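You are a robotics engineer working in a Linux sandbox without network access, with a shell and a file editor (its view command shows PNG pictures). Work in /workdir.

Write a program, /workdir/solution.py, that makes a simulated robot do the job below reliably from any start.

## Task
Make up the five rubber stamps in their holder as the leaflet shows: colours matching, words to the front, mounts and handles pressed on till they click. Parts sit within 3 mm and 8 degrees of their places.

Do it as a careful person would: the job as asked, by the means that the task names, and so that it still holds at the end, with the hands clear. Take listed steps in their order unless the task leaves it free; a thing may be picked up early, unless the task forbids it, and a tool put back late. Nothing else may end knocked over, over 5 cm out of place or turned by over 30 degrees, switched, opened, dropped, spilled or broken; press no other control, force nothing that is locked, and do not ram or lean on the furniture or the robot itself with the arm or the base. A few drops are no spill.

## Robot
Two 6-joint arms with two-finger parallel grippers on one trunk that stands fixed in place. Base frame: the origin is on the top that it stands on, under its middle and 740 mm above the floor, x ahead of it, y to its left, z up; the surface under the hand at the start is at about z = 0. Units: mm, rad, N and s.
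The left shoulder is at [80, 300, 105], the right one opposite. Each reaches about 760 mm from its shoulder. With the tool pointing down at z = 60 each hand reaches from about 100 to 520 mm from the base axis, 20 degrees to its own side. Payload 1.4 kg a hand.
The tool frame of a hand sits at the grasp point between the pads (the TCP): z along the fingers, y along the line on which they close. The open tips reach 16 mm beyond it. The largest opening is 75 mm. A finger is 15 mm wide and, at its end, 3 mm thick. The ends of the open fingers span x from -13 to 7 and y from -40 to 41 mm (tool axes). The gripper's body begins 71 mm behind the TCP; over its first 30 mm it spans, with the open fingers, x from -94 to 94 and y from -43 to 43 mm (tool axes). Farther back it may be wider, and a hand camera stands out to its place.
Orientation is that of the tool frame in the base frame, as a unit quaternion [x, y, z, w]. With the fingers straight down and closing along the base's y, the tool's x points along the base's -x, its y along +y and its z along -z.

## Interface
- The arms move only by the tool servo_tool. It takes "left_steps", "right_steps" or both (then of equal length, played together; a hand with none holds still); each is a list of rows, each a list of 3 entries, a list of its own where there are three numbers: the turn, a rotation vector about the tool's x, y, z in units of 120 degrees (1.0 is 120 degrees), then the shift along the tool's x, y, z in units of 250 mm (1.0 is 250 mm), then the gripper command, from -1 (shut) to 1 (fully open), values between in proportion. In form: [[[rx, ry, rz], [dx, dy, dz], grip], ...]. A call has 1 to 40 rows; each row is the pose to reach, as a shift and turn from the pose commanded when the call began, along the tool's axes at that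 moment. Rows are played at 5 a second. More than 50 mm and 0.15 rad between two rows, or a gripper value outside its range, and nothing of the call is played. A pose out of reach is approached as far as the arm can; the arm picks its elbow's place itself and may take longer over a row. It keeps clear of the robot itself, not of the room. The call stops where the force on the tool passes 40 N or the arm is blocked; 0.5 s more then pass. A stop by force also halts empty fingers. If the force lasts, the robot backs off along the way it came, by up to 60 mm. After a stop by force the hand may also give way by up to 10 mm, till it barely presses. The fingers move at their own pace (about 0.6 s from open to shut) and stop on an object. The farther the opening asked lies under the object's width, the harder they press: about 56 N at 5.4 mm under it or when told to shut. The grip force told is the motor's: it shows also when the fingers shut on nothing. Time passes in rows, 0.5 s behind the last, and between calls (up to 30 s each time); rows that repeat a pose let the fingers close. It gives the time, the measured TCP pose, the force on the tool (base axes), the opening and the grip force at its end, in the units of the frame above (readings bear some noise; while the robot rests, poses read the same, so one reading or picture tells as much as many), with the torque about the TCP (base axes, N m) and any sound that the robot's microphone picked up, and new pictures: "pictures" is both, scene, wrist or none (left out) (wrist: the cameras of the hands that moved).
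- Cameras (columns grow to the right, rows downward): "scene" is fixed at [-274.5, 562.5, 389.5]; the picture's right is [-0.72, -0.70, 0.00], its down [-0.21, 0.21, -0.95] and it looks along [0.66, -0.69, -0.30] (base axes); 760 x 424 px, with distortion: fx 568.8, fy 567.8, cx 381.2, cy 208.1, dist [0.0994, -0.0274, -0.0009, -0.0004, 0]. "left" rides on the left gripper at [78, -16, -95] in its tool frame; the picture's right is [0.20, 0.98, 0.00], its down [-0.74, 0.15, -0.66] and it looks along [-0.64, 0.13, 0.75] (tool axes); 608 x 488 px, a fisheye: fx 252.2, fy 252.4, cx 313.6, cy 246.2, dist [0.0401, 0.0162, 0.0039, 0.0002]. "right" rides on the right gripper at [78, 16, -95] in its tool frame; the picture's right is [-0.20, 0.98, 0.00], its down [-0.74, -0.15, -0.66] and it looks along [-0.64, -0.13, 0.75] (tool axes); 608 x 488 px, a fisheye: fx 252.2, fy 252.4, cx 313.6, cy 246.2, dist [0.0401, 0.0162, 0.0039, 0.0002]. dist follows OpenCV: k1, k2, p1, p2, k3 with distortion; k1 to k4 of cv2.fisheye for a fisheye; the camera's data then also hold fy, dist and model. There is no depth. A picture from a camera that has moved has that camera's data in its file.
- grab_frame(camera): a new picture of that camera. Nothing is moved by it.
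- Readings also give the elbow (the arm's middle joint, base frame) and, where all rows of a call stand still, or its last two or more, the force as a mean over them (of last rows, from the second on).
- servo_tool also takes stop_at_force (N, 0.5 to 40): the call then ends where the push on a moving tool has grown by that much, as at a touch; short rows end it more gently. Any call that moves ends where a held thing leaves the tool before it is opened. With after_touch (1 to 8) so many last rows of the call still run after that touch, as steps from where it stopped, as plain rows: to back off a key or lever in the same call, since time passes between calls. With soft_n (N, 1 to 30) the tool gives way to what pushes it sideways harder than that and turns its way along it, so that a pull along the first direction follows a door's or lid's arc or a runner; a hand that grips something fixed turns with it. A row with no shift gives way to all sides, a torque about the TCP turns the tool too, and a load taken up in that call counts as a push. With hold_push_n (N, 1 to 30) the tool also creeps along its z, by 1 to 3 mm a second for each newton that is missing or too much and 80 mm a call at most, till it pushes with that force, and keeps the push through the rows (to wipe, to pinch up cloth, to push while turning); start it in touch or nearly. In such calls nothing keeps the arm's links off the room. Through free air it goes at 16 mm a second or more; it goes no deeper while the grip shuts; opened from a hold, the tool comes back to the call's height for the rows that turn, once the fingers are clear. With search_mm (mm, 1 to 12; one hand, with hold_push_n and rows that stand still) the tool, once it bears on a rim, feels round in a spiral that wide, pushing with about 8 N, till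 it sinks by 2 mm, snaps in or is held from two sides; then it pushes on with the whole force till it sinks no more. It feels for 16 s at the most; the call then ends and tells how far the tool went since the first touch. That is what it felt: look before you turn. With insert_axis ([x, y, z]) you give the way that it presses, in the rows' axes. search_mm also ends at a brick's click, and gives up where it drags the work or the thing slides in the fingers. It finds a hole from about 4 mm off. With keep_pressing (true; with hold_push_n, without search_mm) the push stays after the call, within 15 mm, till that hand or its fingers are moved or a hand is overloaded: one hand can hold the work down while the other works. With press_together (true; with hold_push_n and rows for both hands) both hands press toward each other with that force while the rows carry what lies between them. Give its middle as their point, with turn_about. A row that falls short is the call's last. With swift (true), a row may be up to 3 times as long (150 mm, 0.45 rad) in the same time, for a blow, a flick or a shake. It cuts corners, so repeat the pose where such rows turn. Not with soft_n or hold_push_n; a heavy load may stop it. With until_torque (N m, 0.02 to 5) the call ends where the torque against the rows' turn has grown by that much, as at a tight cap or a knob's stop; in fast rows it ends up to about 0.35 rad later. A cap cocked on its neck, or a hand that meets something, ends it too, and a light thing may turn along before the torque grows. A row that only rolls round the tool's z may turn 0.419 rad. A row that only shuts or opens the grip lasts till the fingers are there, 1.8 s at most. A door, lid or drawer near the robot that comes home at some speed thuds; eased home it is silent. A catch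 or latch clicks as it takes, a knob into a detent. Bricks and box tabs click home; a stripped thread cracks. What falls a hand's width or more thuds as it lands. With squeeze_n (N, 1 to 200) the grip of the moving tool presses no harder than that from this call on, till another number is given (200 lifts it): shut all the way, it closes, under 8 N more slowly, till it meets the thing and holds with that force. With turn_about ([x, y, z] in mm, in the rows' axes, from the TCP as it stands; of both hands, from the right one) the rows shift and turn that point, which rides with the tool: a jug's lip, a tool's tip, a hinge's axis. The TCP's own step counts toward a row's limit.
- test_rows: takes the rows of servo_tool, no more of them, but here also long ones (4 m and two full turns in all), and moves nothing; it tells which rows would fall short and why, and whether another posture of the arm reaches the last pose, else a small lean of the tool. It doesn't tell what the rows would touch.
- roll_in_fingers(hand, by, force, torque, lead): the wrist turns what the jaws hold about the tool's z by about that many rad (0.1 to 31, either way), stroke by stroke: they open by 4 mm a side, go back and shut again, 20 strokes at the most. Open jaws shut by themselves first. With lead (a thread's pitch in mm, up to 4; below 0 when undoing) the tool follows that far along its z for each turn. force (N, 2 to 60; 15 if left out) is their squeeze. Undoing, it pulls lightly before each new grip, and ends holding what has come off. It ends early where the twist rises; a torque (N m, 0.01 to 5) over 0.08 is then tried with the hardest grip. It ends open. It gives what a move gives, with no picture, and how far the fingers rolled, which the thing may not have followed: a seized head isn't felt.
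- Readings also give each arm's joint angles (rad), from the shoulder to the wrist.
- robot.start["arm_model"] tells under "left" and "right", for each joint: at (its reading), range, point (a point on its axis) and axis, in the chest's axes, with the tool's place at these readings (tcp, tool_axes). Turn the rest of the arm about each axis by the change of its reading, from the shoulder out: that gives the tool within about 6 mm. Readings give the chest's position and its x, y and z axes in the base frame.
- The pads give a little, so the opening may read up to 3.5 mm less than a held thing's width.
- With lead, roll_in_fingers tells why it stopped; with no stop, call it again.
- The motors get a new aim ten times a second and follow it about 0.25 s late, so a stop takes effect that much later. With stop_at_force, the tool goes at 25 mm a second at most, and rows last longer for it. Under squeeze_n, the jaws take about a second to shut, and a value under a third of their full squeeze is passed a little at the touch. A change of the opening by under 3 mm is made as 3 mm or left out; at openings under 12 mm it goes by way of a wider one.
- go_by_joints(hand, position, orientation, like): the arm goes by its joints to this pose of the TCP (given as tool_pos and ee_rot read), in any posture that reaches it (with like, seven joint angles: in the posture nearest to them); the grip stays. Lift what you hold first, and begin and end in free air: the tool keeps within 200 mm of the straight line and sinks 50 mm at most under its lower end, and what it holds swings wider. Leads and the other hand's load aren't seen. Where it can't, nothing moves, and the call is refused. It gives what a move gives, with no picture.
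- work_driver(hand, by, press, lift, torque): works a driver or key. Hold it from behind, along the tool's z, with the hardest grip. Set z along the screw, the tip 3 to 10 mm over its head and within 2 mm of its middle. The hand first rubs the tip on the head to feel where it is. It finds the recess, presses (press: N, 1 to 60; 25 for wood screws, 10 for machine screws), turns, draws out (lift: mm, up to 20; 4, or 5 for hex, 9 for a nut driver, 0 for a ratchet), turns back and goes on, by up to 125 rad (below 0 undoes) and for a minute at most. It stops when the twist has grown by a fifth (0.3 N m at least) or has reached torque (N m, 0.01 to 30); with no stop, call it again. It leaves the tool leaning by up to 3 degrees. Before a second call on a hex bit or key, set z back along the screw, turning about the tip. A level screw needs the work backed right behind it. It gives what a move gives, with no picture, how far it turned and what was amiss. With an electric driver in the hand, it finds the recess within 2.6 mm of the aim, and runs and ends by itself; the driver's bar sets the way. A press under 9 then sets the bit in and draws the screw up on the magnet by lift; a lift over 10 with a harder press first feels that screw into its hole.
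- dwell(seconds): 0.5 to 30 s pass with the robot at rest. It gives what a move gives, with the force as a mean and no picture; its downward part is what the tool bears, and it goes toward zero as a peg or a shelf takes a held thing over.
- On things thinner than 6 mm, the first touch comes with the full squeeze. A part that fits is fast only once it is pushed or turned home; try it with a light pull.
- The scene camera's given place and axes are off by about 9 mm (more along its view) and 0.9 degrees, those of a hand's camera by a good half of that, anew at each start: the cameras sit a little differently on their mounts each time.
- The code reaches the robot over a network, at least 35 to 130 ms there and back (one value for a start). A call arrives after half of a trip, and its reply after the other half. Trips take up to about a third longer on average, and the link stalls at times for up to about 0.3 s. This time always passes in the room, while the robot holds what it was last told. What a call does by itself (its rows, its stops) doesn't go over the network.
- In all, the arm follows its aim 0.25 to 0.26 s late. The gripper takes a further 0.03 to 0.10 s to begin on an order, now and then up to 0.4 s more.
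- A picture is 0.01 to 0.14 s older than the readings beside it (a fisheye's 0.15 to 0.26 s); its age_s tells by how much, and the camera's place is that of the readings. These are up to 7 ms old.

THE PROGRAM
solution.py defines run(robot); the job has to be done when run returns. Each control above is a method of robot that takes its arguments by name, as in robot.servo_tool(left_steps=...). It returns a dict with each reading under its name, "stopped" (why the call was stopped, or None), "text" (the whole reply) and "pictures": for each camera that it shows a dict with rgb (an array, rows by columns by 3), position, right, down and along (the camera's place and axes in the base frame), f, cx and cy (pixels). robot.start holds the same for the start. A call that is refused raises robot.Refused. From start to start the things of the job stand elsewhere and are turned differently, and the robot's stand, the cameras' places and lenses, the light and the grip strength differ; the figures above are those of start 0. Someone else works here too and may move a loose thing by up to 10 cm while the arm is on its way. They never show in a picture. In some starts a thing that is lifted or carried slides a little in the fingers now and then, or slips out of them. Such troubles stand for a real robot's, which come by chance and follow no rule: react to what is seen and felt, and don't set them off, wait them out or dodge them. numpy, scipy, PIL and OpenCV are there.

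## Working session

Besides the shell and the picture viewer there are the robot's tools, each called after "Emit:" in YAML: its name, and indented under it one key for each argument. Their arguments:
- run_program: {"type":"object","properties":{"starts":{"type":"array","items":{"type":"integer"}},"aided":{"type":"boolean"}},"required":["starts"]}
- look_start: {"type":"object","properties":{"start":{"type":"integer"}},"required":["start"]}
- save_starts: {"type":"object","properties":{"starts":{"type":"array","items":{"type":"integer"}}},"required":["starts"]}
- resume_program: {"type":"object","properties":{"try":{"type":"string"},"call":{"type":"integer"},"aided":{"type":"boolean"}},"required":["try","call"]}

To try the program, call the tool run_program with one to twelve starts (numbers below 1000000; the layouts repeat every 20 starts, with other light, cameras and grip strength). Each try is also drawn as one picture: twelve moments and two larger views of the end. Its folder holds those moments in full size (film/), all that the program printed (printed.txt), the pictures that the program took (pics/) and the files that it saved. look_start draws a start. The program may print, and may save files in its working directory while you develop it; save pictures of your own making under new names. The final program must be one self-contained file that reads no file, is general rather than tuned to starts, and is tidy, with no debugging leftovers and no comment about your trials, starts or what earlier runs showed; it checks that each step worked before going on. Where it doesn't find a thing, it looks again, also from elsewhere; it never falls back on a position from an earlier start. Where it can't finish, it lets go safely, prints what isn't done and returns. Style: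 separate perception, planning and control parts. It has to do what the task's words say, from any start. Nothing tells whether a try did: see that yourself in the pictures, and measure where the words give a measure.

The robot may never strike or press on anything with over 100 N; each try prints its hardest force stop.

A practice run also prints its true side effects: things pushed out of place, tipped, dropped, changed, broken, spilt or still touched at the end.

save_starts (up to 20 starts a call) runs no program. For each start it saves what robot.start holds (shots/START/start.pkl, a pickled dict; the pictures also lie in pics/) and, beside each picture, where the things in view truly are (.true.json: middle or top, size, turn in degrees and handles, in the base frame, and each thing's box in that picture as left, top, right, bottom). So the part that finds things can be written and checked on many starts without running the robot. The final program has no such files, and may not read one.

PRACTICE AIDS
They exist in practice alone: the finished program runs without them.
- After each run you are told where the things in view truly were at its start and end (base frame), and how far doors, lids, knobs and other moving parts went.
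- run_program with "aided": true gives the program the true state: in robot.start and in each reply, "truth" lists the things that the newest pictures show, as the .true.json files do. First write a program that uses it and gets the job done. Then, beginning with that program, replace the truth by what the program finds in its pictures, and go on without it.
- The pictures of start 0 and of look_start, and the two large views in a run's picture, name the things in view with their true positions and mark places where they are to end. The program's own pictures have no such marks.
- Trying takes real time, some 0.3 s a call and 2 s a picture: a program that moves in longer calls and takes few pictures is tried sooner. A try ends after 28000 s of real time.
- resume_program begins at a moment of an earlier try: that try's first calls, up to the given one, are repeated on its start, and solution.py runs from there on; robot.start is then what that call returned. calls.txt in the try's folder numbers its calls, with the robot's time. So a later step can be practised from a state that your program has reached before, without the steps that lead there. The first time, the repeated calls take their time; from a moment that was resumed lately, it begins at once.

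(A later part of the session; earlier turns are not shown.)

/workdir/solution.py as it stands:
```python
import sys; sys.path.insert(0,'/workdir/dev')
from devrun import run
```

```bash
cd /workdir; cat src/i_job.py
```

```text
# ======================================================================================
# Control: the job
# ======================================================================================

KINDS = ('die', 'mount', 'handle')
# Views over the table: bearing, radius, height and lean of the tool.
SURVEY = {
    'left': [(5, 170, 195, 22), (-30, 170, 195, 22), (-65, 170, 195, 22), (-100, 170, 195, 22), (-135, 170, 195, 22),
             (-105, 130, 140, 5), (-35, 130, 140, 5), (-60, 190, 260, 38), (10, 190, 260, 38)],
    'right': [(-60, 220, 195, 22), (-28, 220, 195, 22), (4, 220, 195, 22), (36, 220, 195, 22), (68, 220, 195, 22),
              (35, 130, 140, 5), (-35, 130, 140, 5), (0, 240, 260, 38)],
}
# How these views change from one look over the table to the next: in bearing, radius and height.
SURVEY_CHANGES = ((0, 0, 0), (-16, 70, 0), (11, 110, -20), (-26, -20, 30), (-6, 150, 0))
# For each round of tries at a seat: how far off the opening may be, and the number of tries.
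SEARCH_ROUNDS = ((0.5, 4), (0.8, 6), (1.2, 9), (1.7, 14))
# How far a touch is aimed under the rim or the peg's tip, and how far under the seat a part is aimed at last.
TOUCH_DEPTH, SEATED_DEPTH = 6.5, 1.5
# A part has gone in when it ends this far under its highest touch, and within these limits of height over its seat.
GONE_IN = {'die': (1.7, 1.5, 2.8), 'mount': (3.5, 3.3, 5.0), 'handle': (3.5, 7.3, 9.0)}


class Job:
    def __init__(self, robot):
        self.world = World(make_things(), {side: inverse(side, read_pose(robot.start, side)) for side in SIDES})
        self.perception, self.planner = Perception(self.world), Planner(self.world)
        self.arms = {side: Arm(robot, side, self.world) for side in SIDES}
        self.holder, self.rack, self.parts = self.perception.holder, self.perception.rack, self.perception.parts
        self.done, self.clicked, self.presses = set(), set(), Counter()
        self.survey_changes = cycle(SURVEY_CHANGES)
        for side, arm in self.arms.items():
            self.perception.take(side, robot.start['pictures'][side], arm.width)

    # ---- getting about ----

    def refresh(self):
        """Return from older pictures to the arms as they stand now."""
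        for side, arm in self.arms.items():
            self.world.set_joints(side, arm.joints)

    def swing(self, arm, joints):
        self.refresh()
        route = self.planner.route(arm.side, joints, arm.width) if joint_room(joints) > 0.01 else None
        if route is None:
            self.world.barred[arm.side].append(joints)
            raise Setback('there is no clear path')
        for joints in route:
            arm.swing(joints)

    def park(self, arm):
        if np.abs(arm.joints - parked_joints(arm.side)).max() > 0.1:
            self.swing(arm, parked_joints(arm.side))

    def travel(self, arm, pose):
        self.park(self.arms[other_side(arm.side)])
        self.swing(arm, self.world.joints_for(arm.side, pose))

    def draw_in(self):
        """Before anything is known of the table, bring both hands in towards their bases."""
        for side, arm in self.arms.items():
            with suppress(Setback):
                arm.swing(inverse(side, polar_pose(side, arm.joints[0] / DEG, PARKED[side][1] + 20, max(arm.reading[2, 3], 140), 20)))

    # ---- looking ----

    def look(self, arm):
        return self.perception.take(arm.side, arm.snapshot(), arm.width)

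    def survey(self):
        """Look over the whole table with both wrists for whatever is not known, from other places each time."""
        pictures, (offset, outward, up) = [], next(self.survey_changes)
        for side, arm in self.arms.items():
            for bearing, radius, height, lean in SURVEY[side]:
                joints = inverse(side, polar_pose(side, bearing + offset, radius + outward, height + up, lean))
                if self.planner.is_roomy(side, joints[None])[0]:
                    with suppress(Setback):
                        self.park(self.arms[other_side(side)])
                        self.swing(arm, joints)
                        pictures.append(self.look(arm))
        self.perception.survey(pictures)
        self.refresh()

    def view(self, spot, leave_out, tried):
        """Take a close picture of a spot from a side not yet tried."""
        choice = self.planner.viewpoint(spot, leave_out, tried)
        if choice is None:
            raise Setback('there is no place to look from')
        arm = self.arms[choice[0]]
        self.travel(arm, choice[1])
        tried.append(self.world.camera_frame(arm.side).pose[:3, 3])
        return self.look(arm)

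    def look_closely(self, thing):
        """Whether a thing is made out from near by, from one side or another."""
        tried, pictures = [], []
        for _ in range(4):
            with suppress(Setback):
                pictures.append(self.view(self.world.middle(thing), self.world.with_riders(thing), tried))
                if self.perception.confirm(thing, pictures):
                    return True
        return False

    def locate(self, thing):
        """Make sure of where a loose thing lies; where it is not, the whole table is looked over anew."""
        for _ in range(3):
            if not thing.known:
                self.survey()
            if thing.known:
                spot = self.world.middle(thing)
                if self.look_closely(thing):
                    return
            thing.refuted = (*thing.refuted, spot) if thing.known else ()
            self.perception.doubt(thing)
        raise NotFound(f'the {thing.name} is not to be found')

    # ---- taking and setting down ----

    def pick(self, part):
        """Take a part; returns the transfer that it is held for."""
        for _ in range(4):
            if not part.sure:
                self.locate(part)
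            transfer, planned_for = self.planner.transfer(part), self.world.pose(part)
            if transfer is None:
                part.sure = False
                raise Setback('no hand can take it')
            arm = self.arms[transfer.side]
            self.travel(arm, approach(planned_for @ transfer.hold, PICK_RISE)[0])
            self.world.unsettle(part, NUDGE * (part.parent is None))
            if self.perception.confirm(part, [self.look(arm)]):
                change = to_twist(inv(planned_for) @ self.world.pose(part))
                if norm(change[:3]) < 8 and norm(change[3:]) < 8 * DEG:
                    self.grip(arm, part, transfer.hold, transfer.width)
                    self.lift(arm, PICK_RISE)
                    return transfer
        raise Setback('it is not where it was seen')

    def grip(self, arm, part, hold, width):
        """From hovering over a part, go down round it and shut the fingers."""
        def tool():
            return self.world.pose(part) @ hold

        arm.opening = min(width + PICK_GAP, MAX_OPENING)
        arm.glide(moved(tool(), Z * (PICK_RISE + 4)))
        arm.descend(tool(), PICK_RISE + 2, PICK_RISE - 2)
        if self.perception.follow_all(self.look(arm), [part])[part] < 0:
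            part.sure = False
            raise Setback('it has moved')
        is_round = arm.come_down_to(tool(), PICK_RISE) < 2.2
        if is_round:
            arm.set_opening(0)
        if not (is_round and -4 < arm.width - width < 2):
            part.sure = False
            self.planner.failed_grasps.append(tool())
            raise Setback('the fingers did not close on it as they should' if is_round else 'the fingers did not get round it')
        self.world.hand_over(part, arm.side)
        self.world.unsettle(part, GRIP_PLAY)
        self.perception.centre_in_hand(part, hold)
        arm.least_width = arm.width - 6

    def lift(self, arm, rise):
        hover, above, _ = approach(arm.pose(), rise)
        arm.glide(above, 4)
        arm.glide(hover)

    def let_go(self, arm, part, onto, pose, rise):
        """Open the fingers on a part that rests in a pose, and draw them clear."""
        arm.least_width = None
        self.world.put(part, onto, pose, spread((4, 4, 0.1), (0.1, 0.1, 3)) if onto is None else spread(0.7, 1.5))
        arm.set_opening(arm.width + 1 + RELEASE_GAP)
        self.lift(arm, rise)
        arm.set_opening(MAX_OPENING)

    def check_hold(self, arm, part, onto, creep=CREEP):
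        """See how a part sits in the fingers now, and where the thing under it is."""
        picture = self.look(arm)
        if self.perception.follow_held(picture, part, creep) < 0:
            raise Setback('it sits askew in the fingers')
        if not self.perception.is_holder_there(picture, part) and onto is not None:
            self.holder.sure = False
            raise Setback('the holder is not where it was')
        if onto is not None and self.perception.lettering(picture, part) < -1:
            raise Setback('its word is at the back')
        if onto in self.done - self.clicked and self.perception.is_gone(picture, onto):
            self.done.remove(onto)
            self.lose(onto)
            raise Setback(f'the {onto.name} is not in its place')

    def set_down(self, arm, part, goal):
        """Put the part in the hand on the table."""
        def tool():
            return goal @ inv(self.world.local_pose(part))

        self.travel(arm, approach(tool(), PICK_RISE)[0])
        with suppress(Setback):
            self.check_hold(arm, part, None)
        arm.glide(moved(tool(), Z * PICK_RISE))
        arm.descend(tool(), 10, 6)
        arm.descend(tool(), 10, -SEATED_DEPTH, bearing_on=True)
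        usual = resting_poses(part.kind, part.colour)[0]
        part.tumbled = abs(tilt(goal) - tilt(usual)) > 3 * DEG
        part.sure = not part.tumbled
        pose = self.world.pose(part)
        self.let_go(arm, part, None, pose if part.tumbled else settled(part, pose, [usual]), PICK_RISE)

    # ---- seating ----

    def seat(self, arm, part, onto, goal):
        """Lower the part in the hand into its pocket, onto its peg or into its hole, by light touches."""
        depth, rim, (drop, lowest, highest) = SEAT_DEPTH[part.kind], 0, GONE_IN[part.kind]

        def tool(spot=(0, 0)):
            return self.world.pose(onto) @ goal @ shift(*spot) @ inv(self.world.local_pose(part))

        def offset():
            return (inv(goal) @ self.world.local_pose_in(part, onto))[:3, 3]

        def touch(spot):
            # A part that meets the rim too high is farther along the line of sight than it was seen.
            eye = transform(inv(self.world.pose(onto) @ goal), self.world.camera_frame(arm.side).pose[:3, 3])
            lead = eye * (1, 1, 0) / norm(eye) * 1.5 * np.clip(rim - depth, 0, 3)
            arm.descend(tool(spot + lead[:2]), depth + 3, depth - TOUCH_DEPTH, bearing_on=True)
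            return offset() - lead

        def has_entered():
            arm.lower(depth - TOUCH_DEPTH + SEATED_DEPTH)
            if offset()[2] > 4:
                arm.lower(5)
            return self.perception.has_entered(self.look(arm), part, onto, goal)

        self.travel(arm, approach(tool(), depth + 10)[0])
        self.check_hold(arm, part, onto)
        arm.glide(moved(tool(), Z * (depth + 10)))
        for number, (doubt, tries) in enumerate(SEARCH_ROUNDS):
            for _ in range(2):
                arm.descend(tool(), depth + 7, depth + 3)
            self.check_hold(arm, part, onto, CREEP * (50 if number else 1))
            search, drift = Search(doubt), np.zeros(2)
            if part.kind == 'die':
                rim = max(rim, touch((2.2, 2.2))[2])
            for count in range(tries):
                spot = search.best()
                reached = touch(spot - drift)
                if reached[2] < np.clip(rim - drop, lowest, highest):
                    if part.kind == 'die' or has_entered():
                        return
                    break
                rim = max(rim, reached[2])
                search.rule_out(reached[:2])
                drift += (reached[:2] - spot) / (count + 2)
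            self.unsettle_die(part)
        raise Setback('it does not go in')

    def unsettle_die(self, part):
        """Whatever bears on a die may shift it within its pocket."""
        if part.kind != 'die':
            self.world.unsettle(self.parts[COLOURS.index(part.colour)], POCKET_SHIFT)

    def check_seated(self, picture, part):
        """Look whether a part sits in its place, from elsewhere if this picture does not show it."""
        seat, tried = self.planner.seat_of(part)[1], []
        while not self.perception.is_seated(picture, part, seat):
            if len(tried) == 2:
                return False
            picture = self.view(self.world.middle(part), [part], tried)
        return True

    def press_again(self, part):
        """Take a seated part anew from above and press it."""
        onto, seat = self.planner.seat_of(part)
        grasp = self.planner.in_place(part)
        if grasp is None:
            raise Setback('no hand can press it')
        arm = self.arms[grasp.side]
        self.travel(arm, approach(self.world.pose(part) @ grasp.hold, PICK_RISE)[0])
        self.perception.follow_all(self.look(arm), [self.holder])
        goal = seat @ turn(Z, heading(self.world.local_pose_in(part, onto)))
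        arm.clicks = 0
        self.grip(arm, part, grasp.hold, grasp.width)
        self.finish_part(arm, part, onto, goal)

    def finish_part(self, arm, part, onto, goal):
        """Press a seated part home, let go of it and check it."""
        if part.kind != 'die':
            with suppress(Setback):
                arm.press(self.world.middle(part))
            self.presses[part] += 1
            self.unsettle_die(part)
            if arm.clicks:
                self.clicked.add(part)
                self.done.add(part)
            elif self.presses[part] < 3:
                raise Setback('it does not click')
        self.let_go(arm, part, onto, goal, SEAT_DEPTH[part.kind] + 10)
        if self.check_seated(self.look(arm), part):
            if part.kind == 'die' or self.presses[part] > 2:
                self.done.add(part)
        elif part not in self.clicked:
            self.lose(part)
            raise Setback('it is not in its place')

    def advance(self, part):
        """Take the next step with a part."""
        for thing in (self.holder, part):
            if not thing.sure:
                self.locate(thing)
        if self.planner.is_at_seat(part):
            self.world.hand_over(part, self.planner.seat_of(part)[0])
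            return self.done.add(part) if part.kind == 'die' else self.press_again(part)
        transfer = self.pick(part)
        arm = self.arms[transfer.side]
        if transfer.onto is None:
            self.planner.stagings[part] += 1
            return self.set_down(arm, part, transfer.goal)
        arm.clicks = 0
        self.seat(arm, part, transfer.onto, transfer.goal)
        self.finish_part(arm, part, transfer.onto, transfer.goal)

    # ---- when something goes wrong ----

    def lose(self, part):
        """A part is somewhere under its last known place; it may lie any way up."""
        pose = moved(self.world.pose(part), Z * min(45 - self.world.middle(part)[2], 0))
        self.world.put(part, None, pose, TUMBLE)
        part.sure, part.tumbled = False, True

    def recover(self, arm, part):
        """Leave a hand empty, open and clear of things."""
        if part.parent == arm.side and arm.width > arm.least_width:
            with suppress(Setback):
                self.lift(arm, PICK_RISE)
            with suppress(Setback):
                if not self.holder.sure:
                    self.locate(self.holder)
            for _ in range(2):
                goal = self.planner.out_of_hand(part, arm.width) if part.parent == arm.side else None
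                if goal is not None:
                    with suppress(Setback):
                        self.set_down(arm, part, goal)
            part.sure = False
        if part.parent == arm.side:
            self.lose(part)
        arm.least_width = None
        if arm.opening < MAX_OPENING:
            arm.set_opening(max(arm.opening, arm.width + RELEASE_GAP))
            with suppress(Setback):
                self.lift(arm, PICK_RISE)
            arm.set_opening(MAX_OPENING)

    # ---- the whole job ----

    def is_due(self, part):
        return part not in self.done and self.planner.seat_of(part)[0] in (self.holder, *self.done)

    def install(self, part):
        setbacks = 0
        for _ in range(12):
            if not self.is_due(part) or setbacks >= 4:
                return
            try:
                self.advance(part)
            except (Setback, ValueError) as setback:
                print(f'{part.name}: {setback}')
                setbacks += 4 if isinstance(setback, NotFound) else 1
                for arm in self.arms.values():
                    with suppress(Setback, ValueError):
                        self.recover(arm, part)
                if setbacks == 3 and not (part.sure or part.tumbled):
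                    self.perception.doubt(part)

    def inspect(self):
        """Look over the finished stamps; returns the parts that are not made fast and seen in their places."""
        missing, picture = [part for part in self.parts if part not in (self.done if part.kind == 'die' else self.clicked)], None
        for part in self.parts:
            if part.kind == 'handle' and part not in missing:
                with suppress(Setback):
                    picture = picture or self.view(self.world.middle(self.holder), self.world.with_riders(self.holder), [])
                    if self.check_seated(picture, part):
                        continue
                missing.append(part)
        return missing

    def run(self):
        self.draw_in()
        self.survey()
        for part in self.parts:
            if part.kind == 'handle' and part.known and not part.sure:
                self.look_closely(part)
        for kinds in (*zip(KINDS), KINDS):
            for part in 2 * self.parts:
                if part.kind in kinds:
                    self.install(part)
        missing = self.inspect()
        for arm in self.arms.values():
            with suppress(Setback):
                self.park(arm)
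        print('Not done: ' + ', '.join(part.name for part in missing) if missing else 'All five stamps are made up.')


def run(robot):
    Job(robot).run()
```

```bash
cd /workdir; cat src/h_control.py; cat dev/build.py
```

```text
# ======================================================================================
# Control: one arm
# ======================================================================================

ROW_TURN, ROW_SHIFT, MAX_ROWS = 120 * DEG, 250.0, 40
JOINT_SLACK = np.array([0.6, 1.0, 0.9, 0.7, 0.5, 0.6]) * DEG


class Setback(Exception):
    """A step did not work out; it may be tried again in another way."""


class NotFound(Setback):
    """A thing was looked for everywhere in vain."""


def read_pose(reply, side):
    return make_pose(Rotation.from_quat(reply[f'{side}_ee_rot']).as_matrix(), reply[f'{side}_tool_pos'])


def line_between(start, end, step, angle=0.1):
    way = to_twist(inv(start) @ end)
    count = int(max(norm(way[:3]) / step, norm(way[3:]) / angle)) + 1
    return start @ from_twist(way * np.linspace(0, 1, count + 1)[1:, None])


class Arm:
    """Moves one arm to true poses, as far as the world knows the arm's errors."""

    def __init__(self, robot, side, world):
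        self.robot, self.side, self.world = robot, side, world
        self.opening, self.least_width, self.clicks = MAX_OPENING, None, 0
        self.read(robot.start)
        self.aim = self.reading

    def read(self, reply):
        self.reading = read_pose(reply, self.side)
        self.joints = inverse(self.side, self.reading)
        self.width = reply[f'{self.side}_gripper_width']
        if reply.get('stopped'):
            self.aim = self.reading
        self.clicks += bool(re.search(r'heard:.*(snap|click)', reply['text']))
        self.world.set_joints(self.side, self.joints)
        if self.least_width is not None and self.width < self.least_width:
            raise Setback('it slipped out of the fingers')

    def pose(self):
        return self.world.pose(self.side)

    def play(self, poses, bearing_on=False):
        """Run through poses, given as they are to read. Returns whether the call was stopped.

        What the arm falls short by is made up in the next move, unless it may be `bearing_on` something.
        """
        poses = [*line_between(self.aim, poses[0], 45, 0.14), *poses[1:]]
        if len(poses) > MAX_ROWS:
            return self.play(poses[:MAX_ROWS], True) or self.play(poses[MAX_ROWS:], bearing_on)
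        grip = 2 * self.opening / MAX_OPENING - 1
        rows = [[(twist[3:] / ROW_TURN).tolist(), (twist[:3] / ROW_SHIFT).tolist(), float(grip)]
                for twist in to_twist(inv(self.aim) @ np.array(poses))]
        try:
            reply = self.robot.servo_tool(**{f'{self.side}_steps': rows})
        except self.robot.Refused as refusal:
            raise Setback(f'a move was refused: {refusal}') from None
        short = re.search(r'out of reach.*?row (\d+)', reply['text'])
        self.aim = poses[-1] if bearing_on and not short else read_pose(reply, self.side)
        self.read(reply)
        if short:
            self.world.barred[self.side].append(inverse(self.side, poses[int(short[1]) - 1]))
            raise Setback('the arm does not get there')
        return bool(reply['stopped'])

    def swing(self, joints):
        """Go to these readings with all joints turning evenly."""
        while True:
            steps = np.linspace(self.joints, joints, 60)
            poses = forward(self.side, steps)
            change = to_twist(inv(poses[:-1]) @ poses[1:])
            count = int(59 * max(norm(change[:, :3], axis=1).max() / 36, norm(change[:, 3:], axis=1).max() / 0.12)) + 2
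            if self.play(forward(self.side, np.linspace(self.joints, joints, count + 1)[1:26])):
                raise Setback('the arm met something on its way')
            if count <= 25:
                return

    def glide(self, pose, step=15.0):
        """Go straight to a true pose."""
        joints = self.world.joints_for(self.side, pose)
        if joint_room(joints) < 0.005:
            raise Setback('a pose is out of reach')
        poses = line_between(self.aim, forward(self.side, joints), step)
        self.play([*poses, poses[-1]])

    def descend(self, pose, start, end, bearing_on=False):
        """Come straight down between two heights over a true pose.

        Every joint backs off first, so that friction and play always leave it on the same side.
        """
        heights = np.r_[start + 5, np.arange(start, end, -1.5), end, end]
        high, *path = self.world.joints_for(self.side, moved(pose, Z * heights[:, None]))
        if joint_room(np.array([high, *path])).min() < 0.005:
            raise Setback('a pose is out of reach')
        back = (high - path[0]) * (0, 1, 1, 1, 0, 0)
        back = np.where(back > 0, 1, -1) * np.maximum(np.abs(back), JOINT_SLACK)
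        poses = forward(self.side, np.r_[path[0] + back * np.c_[[1, 1, 2 / 3, 1 / 3]], path])
        clear = moved(self.aim, Z * max(poses[0, 2, 3] - self.aim[2, 3], 0))
        self.play([*line_between(self.aim, clear, 6), *line_between(clear, poses[0], 15), *poses[1:]], bearing_on)

    def lower(self, depth):
        """Go on down without turning back."""
        poses = line_between(self.aim, moved(self.aim, -Z * depth), 1.0)
        self.play([*poses, poses[-1]], bearing_on=True)

    def come_down_to(self, pose, start):
        """Come straight down to a true pose, anew if the arm sags too far; returns how far above it the tool ends."""
        margin = 3.5
        for _ in range(3):
            self.descend(pose, start + 2, start - 2)
            self.descend(pose, start + 2, margin, bearing_on=True)
            for steps in range(4):
                self.rest()
                height = self.pose()[2, 3] - pose[2, 3]
                if height < 0.7 or steps == 3:
                    break
                self.lower(min(0.7 * height, 5))
            if height > -1:
                break
            margin -= height
        return height

    def set_opening(self, opening):
        self.opening = min(opening, MAX_OPENING)
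        self.play([self.aim] * 2, bearing_on=True)

    def press(self, point):
        """Push straight down at a point, harder and harder until something clicks, then ease off.

        The joints are springs: each is aimed beyond its place by as much as its share of the load asks.
        """
        rest, force = inverse(self.side, self.aim), 0
        give = give_under_load(self.world.true_frames(self.side, self.joints), point)
        for harder in PRESS_FORCES:
            forces, force = np.r_[np.arange(force + 4, harder, 4), harder, harder, harder], harder
            if self.play(forward(self.side, rest + give * forces[:, None]), bearing_on=True):
                return
            if self.clicks:
                break
        self.play(forward(self.side, rest + give * np.c_[[2 * force / 3, force / 3, 0, -1, -1]]), bearing_on=True)

    def rest(self):
        for _ in range(6):
            before = self.reading
            self.read(self.robot.dwell(seconds=0.5))
            if norm(self.reading[:3, 3] - before[:3, 3]) < 0.28:
                return

    def snapshot(self):
        """A picture from the wrist, once the arm has come to rest."""
        self.rest()
        return self.robot.grab_frame(camera=self.side)['pictures'][self.side]


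import glob,re,sys
def source():
    return ''.join(open(f).read() for f in sorted(glob.glob('/workdir/src/[a-z]_*.py')))
DEV=[("'pose rows values matched seen'","'pose rows values matched seen detail'"),
("matched, len(pixels))","matched, len(pixels), (edges, pixels, normal, offset, residual, contrast))"),
("        self.usable = self.lens.astype(np.float32)\n","        self.usable = self.lens.astype(np.float32); self.fits = {}\n"),
("fit.seen, default=None)\n","fit.seen, default=None); picture.fits[thing] = fit\n"),
("default=(0, before))\n","default=(0, before)); thing.outcomes = [round(o[0]) for o in outcomes]\n"),
("        if scores.max() > 0.6:\n","        self.leaflet_score = scores.max()\n        if scores.max() > 0.6:\n"),
("_gripper_width']\n","_gripper_width']; self.force = np.array(reply[f'{self.side}_ft_force'])\n")]
s=source()
if 'final' in sys.argv: open('/workdir/solution.py','w').write(s)
if 'stub' in sys.argv: open('/workdir/solution.py','w').write("import sys; sys.path.insert(0,'/workdir/dev')\nfrom devrun import run\n")
for a,b in DEV:
    assert s.count(a)==1,a
    s=s.replace(a,b)
open('/workdir/dev/S.py','w').write(s)
```

```bash
cd /workdir; cat src/a_geometry.py src/b_shapes.py
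```

```text
"""Make up five rubber stamps in their holder: all dies, then all mounts, then all handles.

Perception  fits models of the things to the wrist pictures; one Kalman filter keeps the poses
            of the things together with the errors of both arms and their cameras.
Planning    chooses grasps, places to set a part down on the way, and clear paths.
Control     moves the arms, picks parts up, seats them and checks every step.

Lengths are in mm, angles in rad, forces in N. A pose is a 4 x 4 matrix, a twist is a shift
followed by a rotation vector. The x axis of a part runs along its word, its front is -y.
"""
import re
from collections import Counter, namedtuple
from contextlib import suppress
from functools import lru_cache, partial
from itertools import cycle, permutations, product

import cv2
import numpy as np
from scipy.sparse.csgraph import dijkstra
from scipy.spatial import Delaunay
from scipy.spatial.distance import cdist
from scipy.spatial.transform import Rotation

# ======================================================================================
# Geometry
# ======================================================================================

DEG = np.pi / 180
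X, Y, Z = np.eye(3)
inv = np.linalg.inv
norm = np.linalg.norm


def unit(vectors):
    return vectors / (norm(vectors, axis=-1, keepdims=True) + 1e-12)


def skew(v):
    return np.array([[0, -v[2], v[1]], [v[2], 0, -v[0]], [-v[1], v[0], 0]])


def make_pose(rotation=np.eye(3), position=(0, 0, 0)):
    shape = np.broadcast_shapes(np.shape(rotation)[:-2], np.shape(position)[:-1])
    pose = np.zeros(shape + (4, 4))
    pose[..., :3, :3], pose[..., :3, 3], pose[..., 3, 3] = rotation, position, 1
    return pose


def shift(x=0.0, y=0.0, z=0.0):
    return make_pose(position=np.stack(np.broadcast_arrays(x, y, z), -1))


def turn(axis, angle):
    k, angle = skew(axis), np.asarray(angle, float)[..., None, None]
    return make_pose(np.eye(3) + np.sin(angle) * k + (1 - np.cos(angle)) * (k @ k))


DOWN = turn(Y, np.pi)


def from_twist(twist):
    twist = np.asarray(twist, float)
    return make_pose(Rotation.from_rotvec(twist[..., 3:]).as_matrix(), twist[..., :3])


def to_twist(pose):
    return np.concatenate([pose[..., :3, 3], Rotation.from_matrix(pose[..., :3, :3]).as_rotvec()], -1)


def adjoint(pose):
    """The matrix that takes twists from the pose's own axes to those of its parent."""
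    matrix = np.zeros((6, 6))
    matrix[:3, :3] = matrix[3:, 3:] = pose[:3, :3]
    matrix[:3, 3:] = skew(pose[:3, 3]) @ pose[:3, :3]
    return matrix


def transform(pose, points):
    points = np.asarray(points, float)
    if pose.ndim == 2:
        return points @ pose[:3, :3].T + pose[:3, 3]
    return points @ np.swapaxes(pose[..., :3, :3], -1, -2) + pose[..., None, :3, 3]


def moved(pose, offset):
    """The pose shifted along its parent's axes."""
    return make_pose(position=offset) @ pose


def heading(pose):
    return np.arctan2(pose[..., 1, 0], pose[..., 0, 0])


def tilt(pose):
    """The angle between the z axes of a pose and of its parent."""
    return np.arccos(np.clip(pose[..., 2, 2], -1, 1))


def spread(shifts, degrees):
    """Covariance of a twist from its standard deviations."""
    return np.diag(np.r_[np.broadcast_to(shifts, 3), np.broadcast_to(degrees, 3) * DEG] ** 2)


def in_own_axes(pose, covariance):
    """A twist covariance given along the parent's axes, restated along the pose's own."""
    change = np.kron(np.eye(2), pose[:3, :3].T)
    return change @ covariance @ change.T


class Boxes:
    """Oriented boxes that hide things from a camera and stand in the way of an arm."""

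    def __init__(self, boxes):
        self.inverse = inv(np.reshape([pose for pose, _ in boxes], (-1, 4, 4)))
        self.half = np.reshape([half for _, half in boxes], (-1, 1, 3))

    def distance(self, points):
        """Signed distance of each point to the nearest box."""
        excess = np.abs(transform(self.inverse, points.reshape(-1, 3))) - self.half
        signed = norm(np.maximum(excess, 0), axis=-1) + np.minimum(excess.max(-1), 0)
        return signed.min(0, initial=1e3).reshape(points.shape[:-1])

    def hide(self, eye, points):
        """Whether a box lies between the eye and each point."""
        start = transform(self.inverse, eye[None])
        step = transform(self.inverse, points + unit(eye - points) * 1.5) - start + 1e-9
        one, other = (-self.half - start) / step, (self.half - start) / step
        enter = np.maximum(np.minimum(one, other).max(-1), 0)
        leave = np.minimum(np.maximum(one, other).min(-1), 1)
        return (enter < leave).any(0)


# ======================================================================================
# Models of the things
# ======================================================================================

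COLOURS = ('blue', 'red', 'green', 'yellow', 'white')
FOOTPRINT = dict(zip(COLOURS, ((56, 26), (50, 32), (44, 26), (40, 36), (34, 30))))
POCKET_X = dict(zip(COLOURS, (-126.8, -52.4, 16.0, 79.4, 137.8)))
POCKET_PLAY, POCKET_DEPTH = 0.7, 5.0
HOLDER_SIZE = (335.0, 70.0, 21.0)
RACK_SIZE = (300.0, 50.0, 16.0)
DIE_HEIGHT, DIE_PEG = 10.0, 6.0
MOUNT_HEIGHT = 18.0
HANDLE_PEG = 10.0
RACK_HOLES = shift(62.0 * np.arange(-2, 3), 0, RACK_SIZE[2] - HANDLE_PEG)
HANDLE_PROFILE = np.array([(0, 3.6), (9.99, 3.6), (10, 8), (14, 8), (18, 5.5), (30, 6.3), (42, 13.3), (51, 13.3),
                           (55, 11), (57.6, 6), (58, 0)])
KNOB_MIDDLE, KNOB_WIDTH = 46.0 * Z, 26.6
NECK_MIDDLE, NECK_WIDTH = 21.0 * Z, 14.5
FINGER_OUTLINE = np.array([(-53.5, 2.4, -40), (-7.25, 0, 13.4), (6.3, 0, 15.4), (7.3, 2.6, 15.1),
                           (7.25, 7.5, -12.2), (7.25, 21.5, -46)])
LEAFLET_SIZE, LEAFLET_DEPTH = (420.0, 300.0), 193.0
LEAFLET_SHEET = turn(X, 62 * DEG)
# The dark bars of its print: both ends and the half thickness.
LEAFLET_BARS = ((-190, 199, -78, 185, 9), (-58, 197, 56, 181, 14), (76, 195, 192, 180, 16), (-196, 53, -78, 40, 10),
                (-58, 72, 56, 60, 12), (76, 65, 195, 65, 12), (-192, 285, 132, 285, 6), (74, 131, 194, 131, 6))

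# Colours against the table's, as logarithms: a line in the plane of red / green and blue / green
# that runs from glaring to matt, the width of that line, and the range of brightness.
Material = namedtuple('Material', 'start end width brightness')
PALETTE = {
    'table': Material((0.0, 0.0), (0.01, -0.01), 0.028, (-0.6, 0.2)),
    'blue': Material((-0.16, 0.40), (-0.62, 0.86), 0.08, (-1.5, 0.3)),
    'red': Material((0.28, 0.08), (1.35, 0.0), 0.10, (-1.9, 0.3)),
    'green': Material((-0.22, -0.08), (-1.05, -0.40), 0.08, (-1.5, 0.3)),
    'yellow': Material((0.06, -0.36), (0.16, -1.50), 0.055, (-1.0, 0.4)),
    'white': Material((-0.04, 0.07), (-0.135, 0.28), 0.03, (-0.15, 0.8)),
    'wood': Material((0.085, -0.11), (0.17, -0.27), 0.032, (-0.7, 0.15)),
    'brown': Material((0.07, -0.03), (0.21, -0.24), 0.042, (-1.4, -0.3)),
    'slate': Material((-0.055, 0.10), (-0.135, 0.26), 0.028, (-0.5, 0.4)),
    'pocket': Material((-0.055, 0.10), (-0.135, 0.26), 0.028, (-0.9, -0.15)),
    'dark': Material((-0.06, 0.12), (0.10, 0.0), 0.07, (-2.5, -0.7)),
}
MATERIALS = tuple(PALETTE)

Edges = namedtuple('Edges', 'point along inward line')
Patches = namedtuple('Patches', 'point area material')


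class Shape:
    """A rigid thing: edges of its plain faces, coloured patches of its surface, and boxes round it."""

    def __init__(self, spacing):
        self.spacing = spacing
        self.edges, self.patches, self.boxes = [], [], []

    def add_box(self, size, centre):
        self.boxes.append((shift(*centre), np.array(size) / 2))

    def add_edge(self, start, end, normal, inward, twin=(0, 0, 0)):
        """A border of a face whose colour is plain from there as far as `inward` reaches.

        `twin` is the normal of a face of the same colour beyond it: the border shows only while little of that is in sight.
        """
        start, end = np.array(start, float), np.array(end, float)
        start, end = start + unit(end - start) * 0.8, end - unit(end - start) * 0.8
        count = max(1, round(norm(end - start) / self.spacing))
        along = (end - start) / count / 2
        line = len(self.edges)
        self.edges += [np.r_[start + (2 * i + 1) * along, along, inward, normal, twin, line] for i in range(count)]

    def add_circle(self, centre, radius, normal, plain):
        line = len(self.edges)
        for angle in np.arange(0, 360, 30) * DEG:
            outward = np.array([np.cos(angle), np.sin(angle), 0])
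            self.edges.append(np.r_[centre + radius * outward, np.cross(Z, outward) * radius / 5, plain * outward, normal, 0 * Z, line])

    def add_face(self, centre, right, up, material, plain=(0, 0, 0, 0), twins=(0, 0, 0, 0)):
        """A rectangle seen from outside; `plain` and `twins` are for its left, right, lower and upper edge."""
        centre, right, up = (np.array(v, float) for v in (centre, right, up))
        normal = unit(np.cross(right, up))
        for depth, twin, out, along in zip(plain, twins, (-right, right, -up, up), (up, up, right, right)):
            if depth:
                self.add_edge(centre + out - along, centre + out + along, normal, -unit(out) * depth, twin * unit(out))
        if material:
            counts = [max(1, round(1.6 * norm(v) / self.spacing)) for v in (right, up)]
            area = 4 * norm(right) * norm(up) / np.prod(counts)
            self.patches += [np.r_[centre + ((2 * i + 1) / counts[0] - 1) * right + ((2 * j + 1) / counts[1] - 1) * up,
                                   normal * area, MATERIALS.index(material)]
                             for i in range(counts[0]) for j in range(counts[1])]

    def add_walls(self, half_x, half_y, low, high, material, plain=(0, 0, 0, 0), twins=(0, 0, 0, 0), sides=(-Y, X, Y, -X)):
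        half = np.array([half_x, half_y, 0])
        for out in sides:
            self.add_face(out * half + Z * (low + high) / 2, np.cross(Z, out) * half, Z * (high - low) / 2,
                          material, plain, twins)

    def finish(self):
        self.edges, patches = np.reshape(self.edges, (-1, 16)), np.reshape(self.patches, (-1, 7))
        self.patches = Patches(patches[:, :3], patches[:, 3:6], patches[:, 6].astype(int))
        return self

    def outline(self, eye):
        """The edges of the faces that are turned to the eye."""
        point, along, inward, normal, twin, line = np.hsplit(self.edges, (3, 6, 9, 12, 15))
        sight = unit(eye - point)
        return select(Edges(point, along, inward, line[:, 0]), ((sight * normal).sum(1) > 0.12) & ((sight * twin).sum(1) < 0.33))

    def surface(self, eye):
        """The patches that are turned to the eye."""
        return select(self.patches, ((eye - self.patches.point) * self.patches.area).sum(1) > 0)


class HandleShape(Shape):
    """The turned handle, from the tip of its peg along z."""

    def __init__(self, colour):
        super().__init__(3.5)
        self.add_box((24, 24, 24), (0, 0, 46))
        self.add_box((14, 14, 24), (0, 0, 22))
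        self.add_box((6, 6, 10), (0, 0, 5))
        rings = []
        for k, ((z0, r0), (z1, r1)) in enumerate(zip(HANDLE_PROFILE, HANDLE_PROFILE[1:])):
            length = np.hypot(z1 - z0, r1 - r0)
            count = max(1, round(length / self.spacing))
            rings += [(z0 + (z1 - z0) * s, r0 + (r1 - r0) * s, (r0 - r1) / length, (z1 - z0) / length, length / count, k)
                      for s in (np.arange(count) + 0.5) / count]
        self.rings = np.array(rings)
        for z, radius, normal_z, normal_r, width, _ in rings:
            for angle in np.arange(0, 360, 36) * DEG + z:
                out = np.array([np.cos(angle), np.sin(angle), 0])
                self.patches.append(np.r_[out * radius + Z * z, (out * normal_r + Z * normal_z) * width * radius * 36 * DEG,
                                          MATERIALS.index(colour if z >= HANDLE_PEG - 0.1 else 'wood')])
        self.finish()

    @staticmethod
    def in_sight(eye, points):
        way = points[:, None] + unit(eye - points)[:, None] * np.arange(1.5, 50, 2.5)[:, None]
        radius = np.interp(way[..., 2], *HANDLE_PROFILE.T, left=0, right=0)
        return (norm(way[..., :2], axis=-1) > radius - 0.15).all(1)

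    def outline(self, eye):
        """The silhouette: it runs along the flanks and round the corners of the profile."""
        distance, bearing = norm(eye[:2]) + 1e-6, np.arctan2(eye[1], eye[0])
        found = []
        for z, radius, normal_z, normal_r, width, line in self.rings:
            cosine = (radius + normal_z / (normal_r + 1e-9) * (z - eye[2])) / distance
            for angle in bearing + np.arccos(cosine) * np.array([-1, 1]) if abs(cosine) < 1 else ():
                out = np.array([np.cos(angle), np.sin(angle), 0])
                found.append(np.r_[out * radius + Z * z, (Z * normal_r - out * normal_z) * width / 2,
                                   -(out * normal_r + Z * normal_z) * 3, line])
        steps = np.diff(HANDLE_PROFILE, axis=0)
        slopes = np.arctan2(-steps[:, 1], steps[:, 0])
        for k, ((z, radius), below, above) in enumerate(zip(HANDLE_PROFILE, np.r_[-np.pi / 2, slopes], slopes)):
            angles = bearing + np.linspace(0, 2 * np.pi, int(radius) * 2 + 2, endpoint=False)
            out = np.c_[np.cos(angles), np.sin(angles), 0 * angles]
            points = out * radius + Z * z
            sight = unit(eye - points)
            facing = [(sight * (out * np.cos(s) + Z * np.sin(s))).sum(1) > 0 for s in (below, above)]
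            along = np.cross(Z, out)
            inward = unit(np.cross(along, sight))
            inward *= -np.sign(inward @ Z * np.sin((below + above) / 2)
                               + (inward * out).sum(1) * np.cos((below + above) / 2))[:, None]
            found += list(np.c_[points, along * 1.2, inward * 3, 0 * angles + k][(facing[0] != facing[1]) & (above > below)])
        found = np.reshape(found, (-1, 10))
        found = found[self.in_sight(eye, found[:, :3]) & ((found[:, 2] > HANDLE_PEG - 0.1) | (abs(unit(eye)[2]) < 0.6))]
        return Edges(found[:, :3], found[:, 3:6], found[:, 6:9], found[:, 9])

    def surface(self, eye):
        patches = super().surface(eye)
        return select(patches, self.in_sight(eye, patches.point))


def select(record, keep):
    return type(record)(*(field[keep] for field in record))


def die_shape(colour):
    x, y = np.array(FOOTPRINT[colour]) / 2
    shape = Shape(4.0)
    shape.add_box((2 * x, 2 * y, DIE_HEIGHT), (0, 0, DIE_HEIGHT / 2))
    shape.add_box((7, 7, DIE_PEG), (0, 0, DIE_HEIGHT + DIE_PEG / 2))
    shape.add_face((0, y / 2 - 2, DIE_HEIGHT), X * x, Y * (y / 2 + 2), colour, (5, 5, 0, 4), (1, 1, 1, 1))
    shape.add_face((0, -y / 2 - 2, DIE_HEIGHT), X * x, Y * (y / 2 - 2), colour, (1.5, 1.5, 1.5, 0), (1, 1, 1, 1))
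    shape.add_walls(x, y, 5.6, DIE_HEIGHT, colour, (4, 4, 2.5, 2.5), (1, 1, 0, 1))
    shape.add_walls(x, y, 1.5, 3.5, 'red', (0, 0, 1.2, 0))
    shape.add_face((0, 0, 1.5), X * x, -Y * y, 'red', (2, 2, 2, 2))
    return shape.finish()


def mount_shape(colour):
    x, y = np.array(FOOTPRINT[colour]) / 2
    height, label = MOUNT_HEIGHT, -4.5
    shape = Shape(4.0)
    shape.add_box((2 * x, 2 * y, height), (0, 0, height / 2))
    shape.add_face((0, (y + label) / 2, height), X * x, Y * (y - label) / 2, 'wood', (5, 5, 0, 4))
    for sign in (-1, 1):
        shape.add_edge((sign * 5, label, height), (sign * (x - 1), label, height), Z, Y * 4)
    shape.add_face((0, (1 - y + label) / 2, height), X * (x - 1), Y * (y - 1 + label) / 2, colour, (0, 0, 1, 0))
    shape.add_face((0, -y, height / 2), X * (x - 1), Z * (height / 2 - 1.5), colour, (0, 0, 1.5, 1.5))
    shape.add_walls(x, y, 0, height, 'wood', (5, 5, 5, 5), sides=(X, Y, -X))
    shape.add_face((0, 0, 0), X * x, -Y * y, 'wood', (5, 5, 5, 5))
    shape.add_circle(Z * height, 4.0, Z, -3)
    shape.add_circle(Z * 0, 4.0, -Z, -3)
    return shape.finish()


def holder_shape():
    x, y, height = HOLDER_SIZE[0] / 2, HOLDER_SIZE[1] / 2, HOLDER_SIZE[2]
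    floor = height - POCKET_DEPTH
    shape = Shape(8.0)
    shape.add_box((2 * x, 2 * y, floor), (0, 0, floor / 2))
    shape.add_face((0, 0, height), X * x, Y * y, None, (5, 5, 7, 7))
    shape.add_walls(x, y, 0, height, 'slate', (6, 6, 4, 0))
    bars = [-x]
    for colour in COLOURS:
        middle, (a, b) = POCKET_X[colour], np.array(FOOTPRINT[colour]) / 2 + POCKET_PLAY
        bars += [middle - a, middle + a]
        shape.add_face((middle, 0, floor), X * a, Y * b, 'pocket')
        for sign in (-1, 1):
            shape.add_edge((middle + sign * a, -b, height), (middle + sign * a, b, height), Z, X * sign * 5)
            shape.add_edge((middle - a, sign * b, height), (middle + a, sign * b, height), Z, Y * sign * 7)
            shape.add_face((middle, sign * (y + b) / 2, height), X * a, Y * (y - b) / 2, 'slate')
            shape.add_box((2 * a, y - b, POCKET_DEPTH), (middle, sign * (y + b) / 2, (floor + height) / 2))
    for left, right in np.reshape(bars + [x], (-1, 2)):
        shape.add_face(((left + right) / 2, 0, height), X * (right - left) / 2, Y * y, 'slate')
        shape.add_box((right - left, 2 * y, POCKET_DEPTH), ((left + right) / 2, 0, (floor + height) / 2))
    return shape.finish()


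def rack_shape():
    x, y, height = RACK_SIZE[0] / 2, RACK_SIZE[1] / 2, RACK_SIZE[2]
    shape = Shape(8.0)
    shape.add_box(RACK_SIZE, (0, 0, height / 2))
    shape.add_face((0, 0, height), X * x, Y * y, 'brown', (8, 8, 8, 8))
    shape.add_walls(x, y, 0, height, 'brown', (6, 6, 6, 0))
    return shape.finish()


def leaflet_shape():
    """The stand, from the middle of the lower edge of its sheet; the room ends behind it."""
    width, length = LEAFLET_SIZE
    up = LEAFLET_SHEET[:3, 1] * length
    shape = Shape(15.0)
    shape.add_face(up / 2, X * width / 2, up / 2, None, (5, 5, 4, 5))
    shape.boxes.append((LEAFLET_SHEET @ shift(0, length / 2, -10), np.array([width / 2, length / 2, 10])))
    shape.add_box((width, LEAFLET_DEPTH, 4), (0, LEAFLET_DEPTH / 2, 2))
    shape.add_box((width, LEAFLET_DEPTH - up[1], up[2]), (0, (LEAFLET_DEPTH + up[1]) / 2, up[2] / 2))
    shape.add_box((3000, 100, 1500), (0, LEAFLET_DEPTH + 50, 0))
    return shape.finish()


@lru_cache(maxsize=8)
def finger_shape(opening):
    """The outline of both fingers in the tool's frame, as the wrist camera sees it."""
    shape = Shape(4.0)
    towards_camera = unit(X - Z)
    for sign in (-1, 1):
        corners = (FINGER_OUTLINE + Y * opening / 2) * (1, sign, 1)
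        for start, end, inward in zip(corners, corners[1:], (X * 5, -Z * 4, -Z * 4, -Y * sign * 2.5, -Y * sign * 4)):
            shape.add_edge(start, end, towards_camera, inward)
    return shape.finish()


def centre_of(shape):
    return shape.patches.point.mean(0)


def resting_poses(kind, colour):
    """How a thing can lie on a level surface with its middle over the origin; the usual way first."""
    if kind == 'handle':
        return [shift(0, 0, 11.4) @ turn(Y, 80.6 * DEG) @ shift(z=-29), np.eye(4), shift(z=HANDLE_PROFILE[-1, 0]) @ DOWN]
    if kind not in ('die', 'mount'):
        return [np.eye(4)]
    x, y = np.array(FOOTPRINT[colour]) / 2
    z = (DIE_HEIGHT if kind == 'die' else MOUNT_HEIGHT) / 2
    ways = [(X, 0, z), (X, 90, y), (X, -90, y), (Y, 90, x), (Y, -90, x)]
    if kind == 'mount':
        ways.append((X, 180, z))
    else:
        slope = np.arctan2(DIE_PEG, y - 3.5)
        ways += [(X, 180 + sign * slope / DEG, y * np.sin(slope) + z * np.cos(slope)) for sign in (-1, 1)]
    return [shift(z=height) @ turn(axis, angle * DEG) @ shift(z=-z) for axis, angle, height in ways]
```

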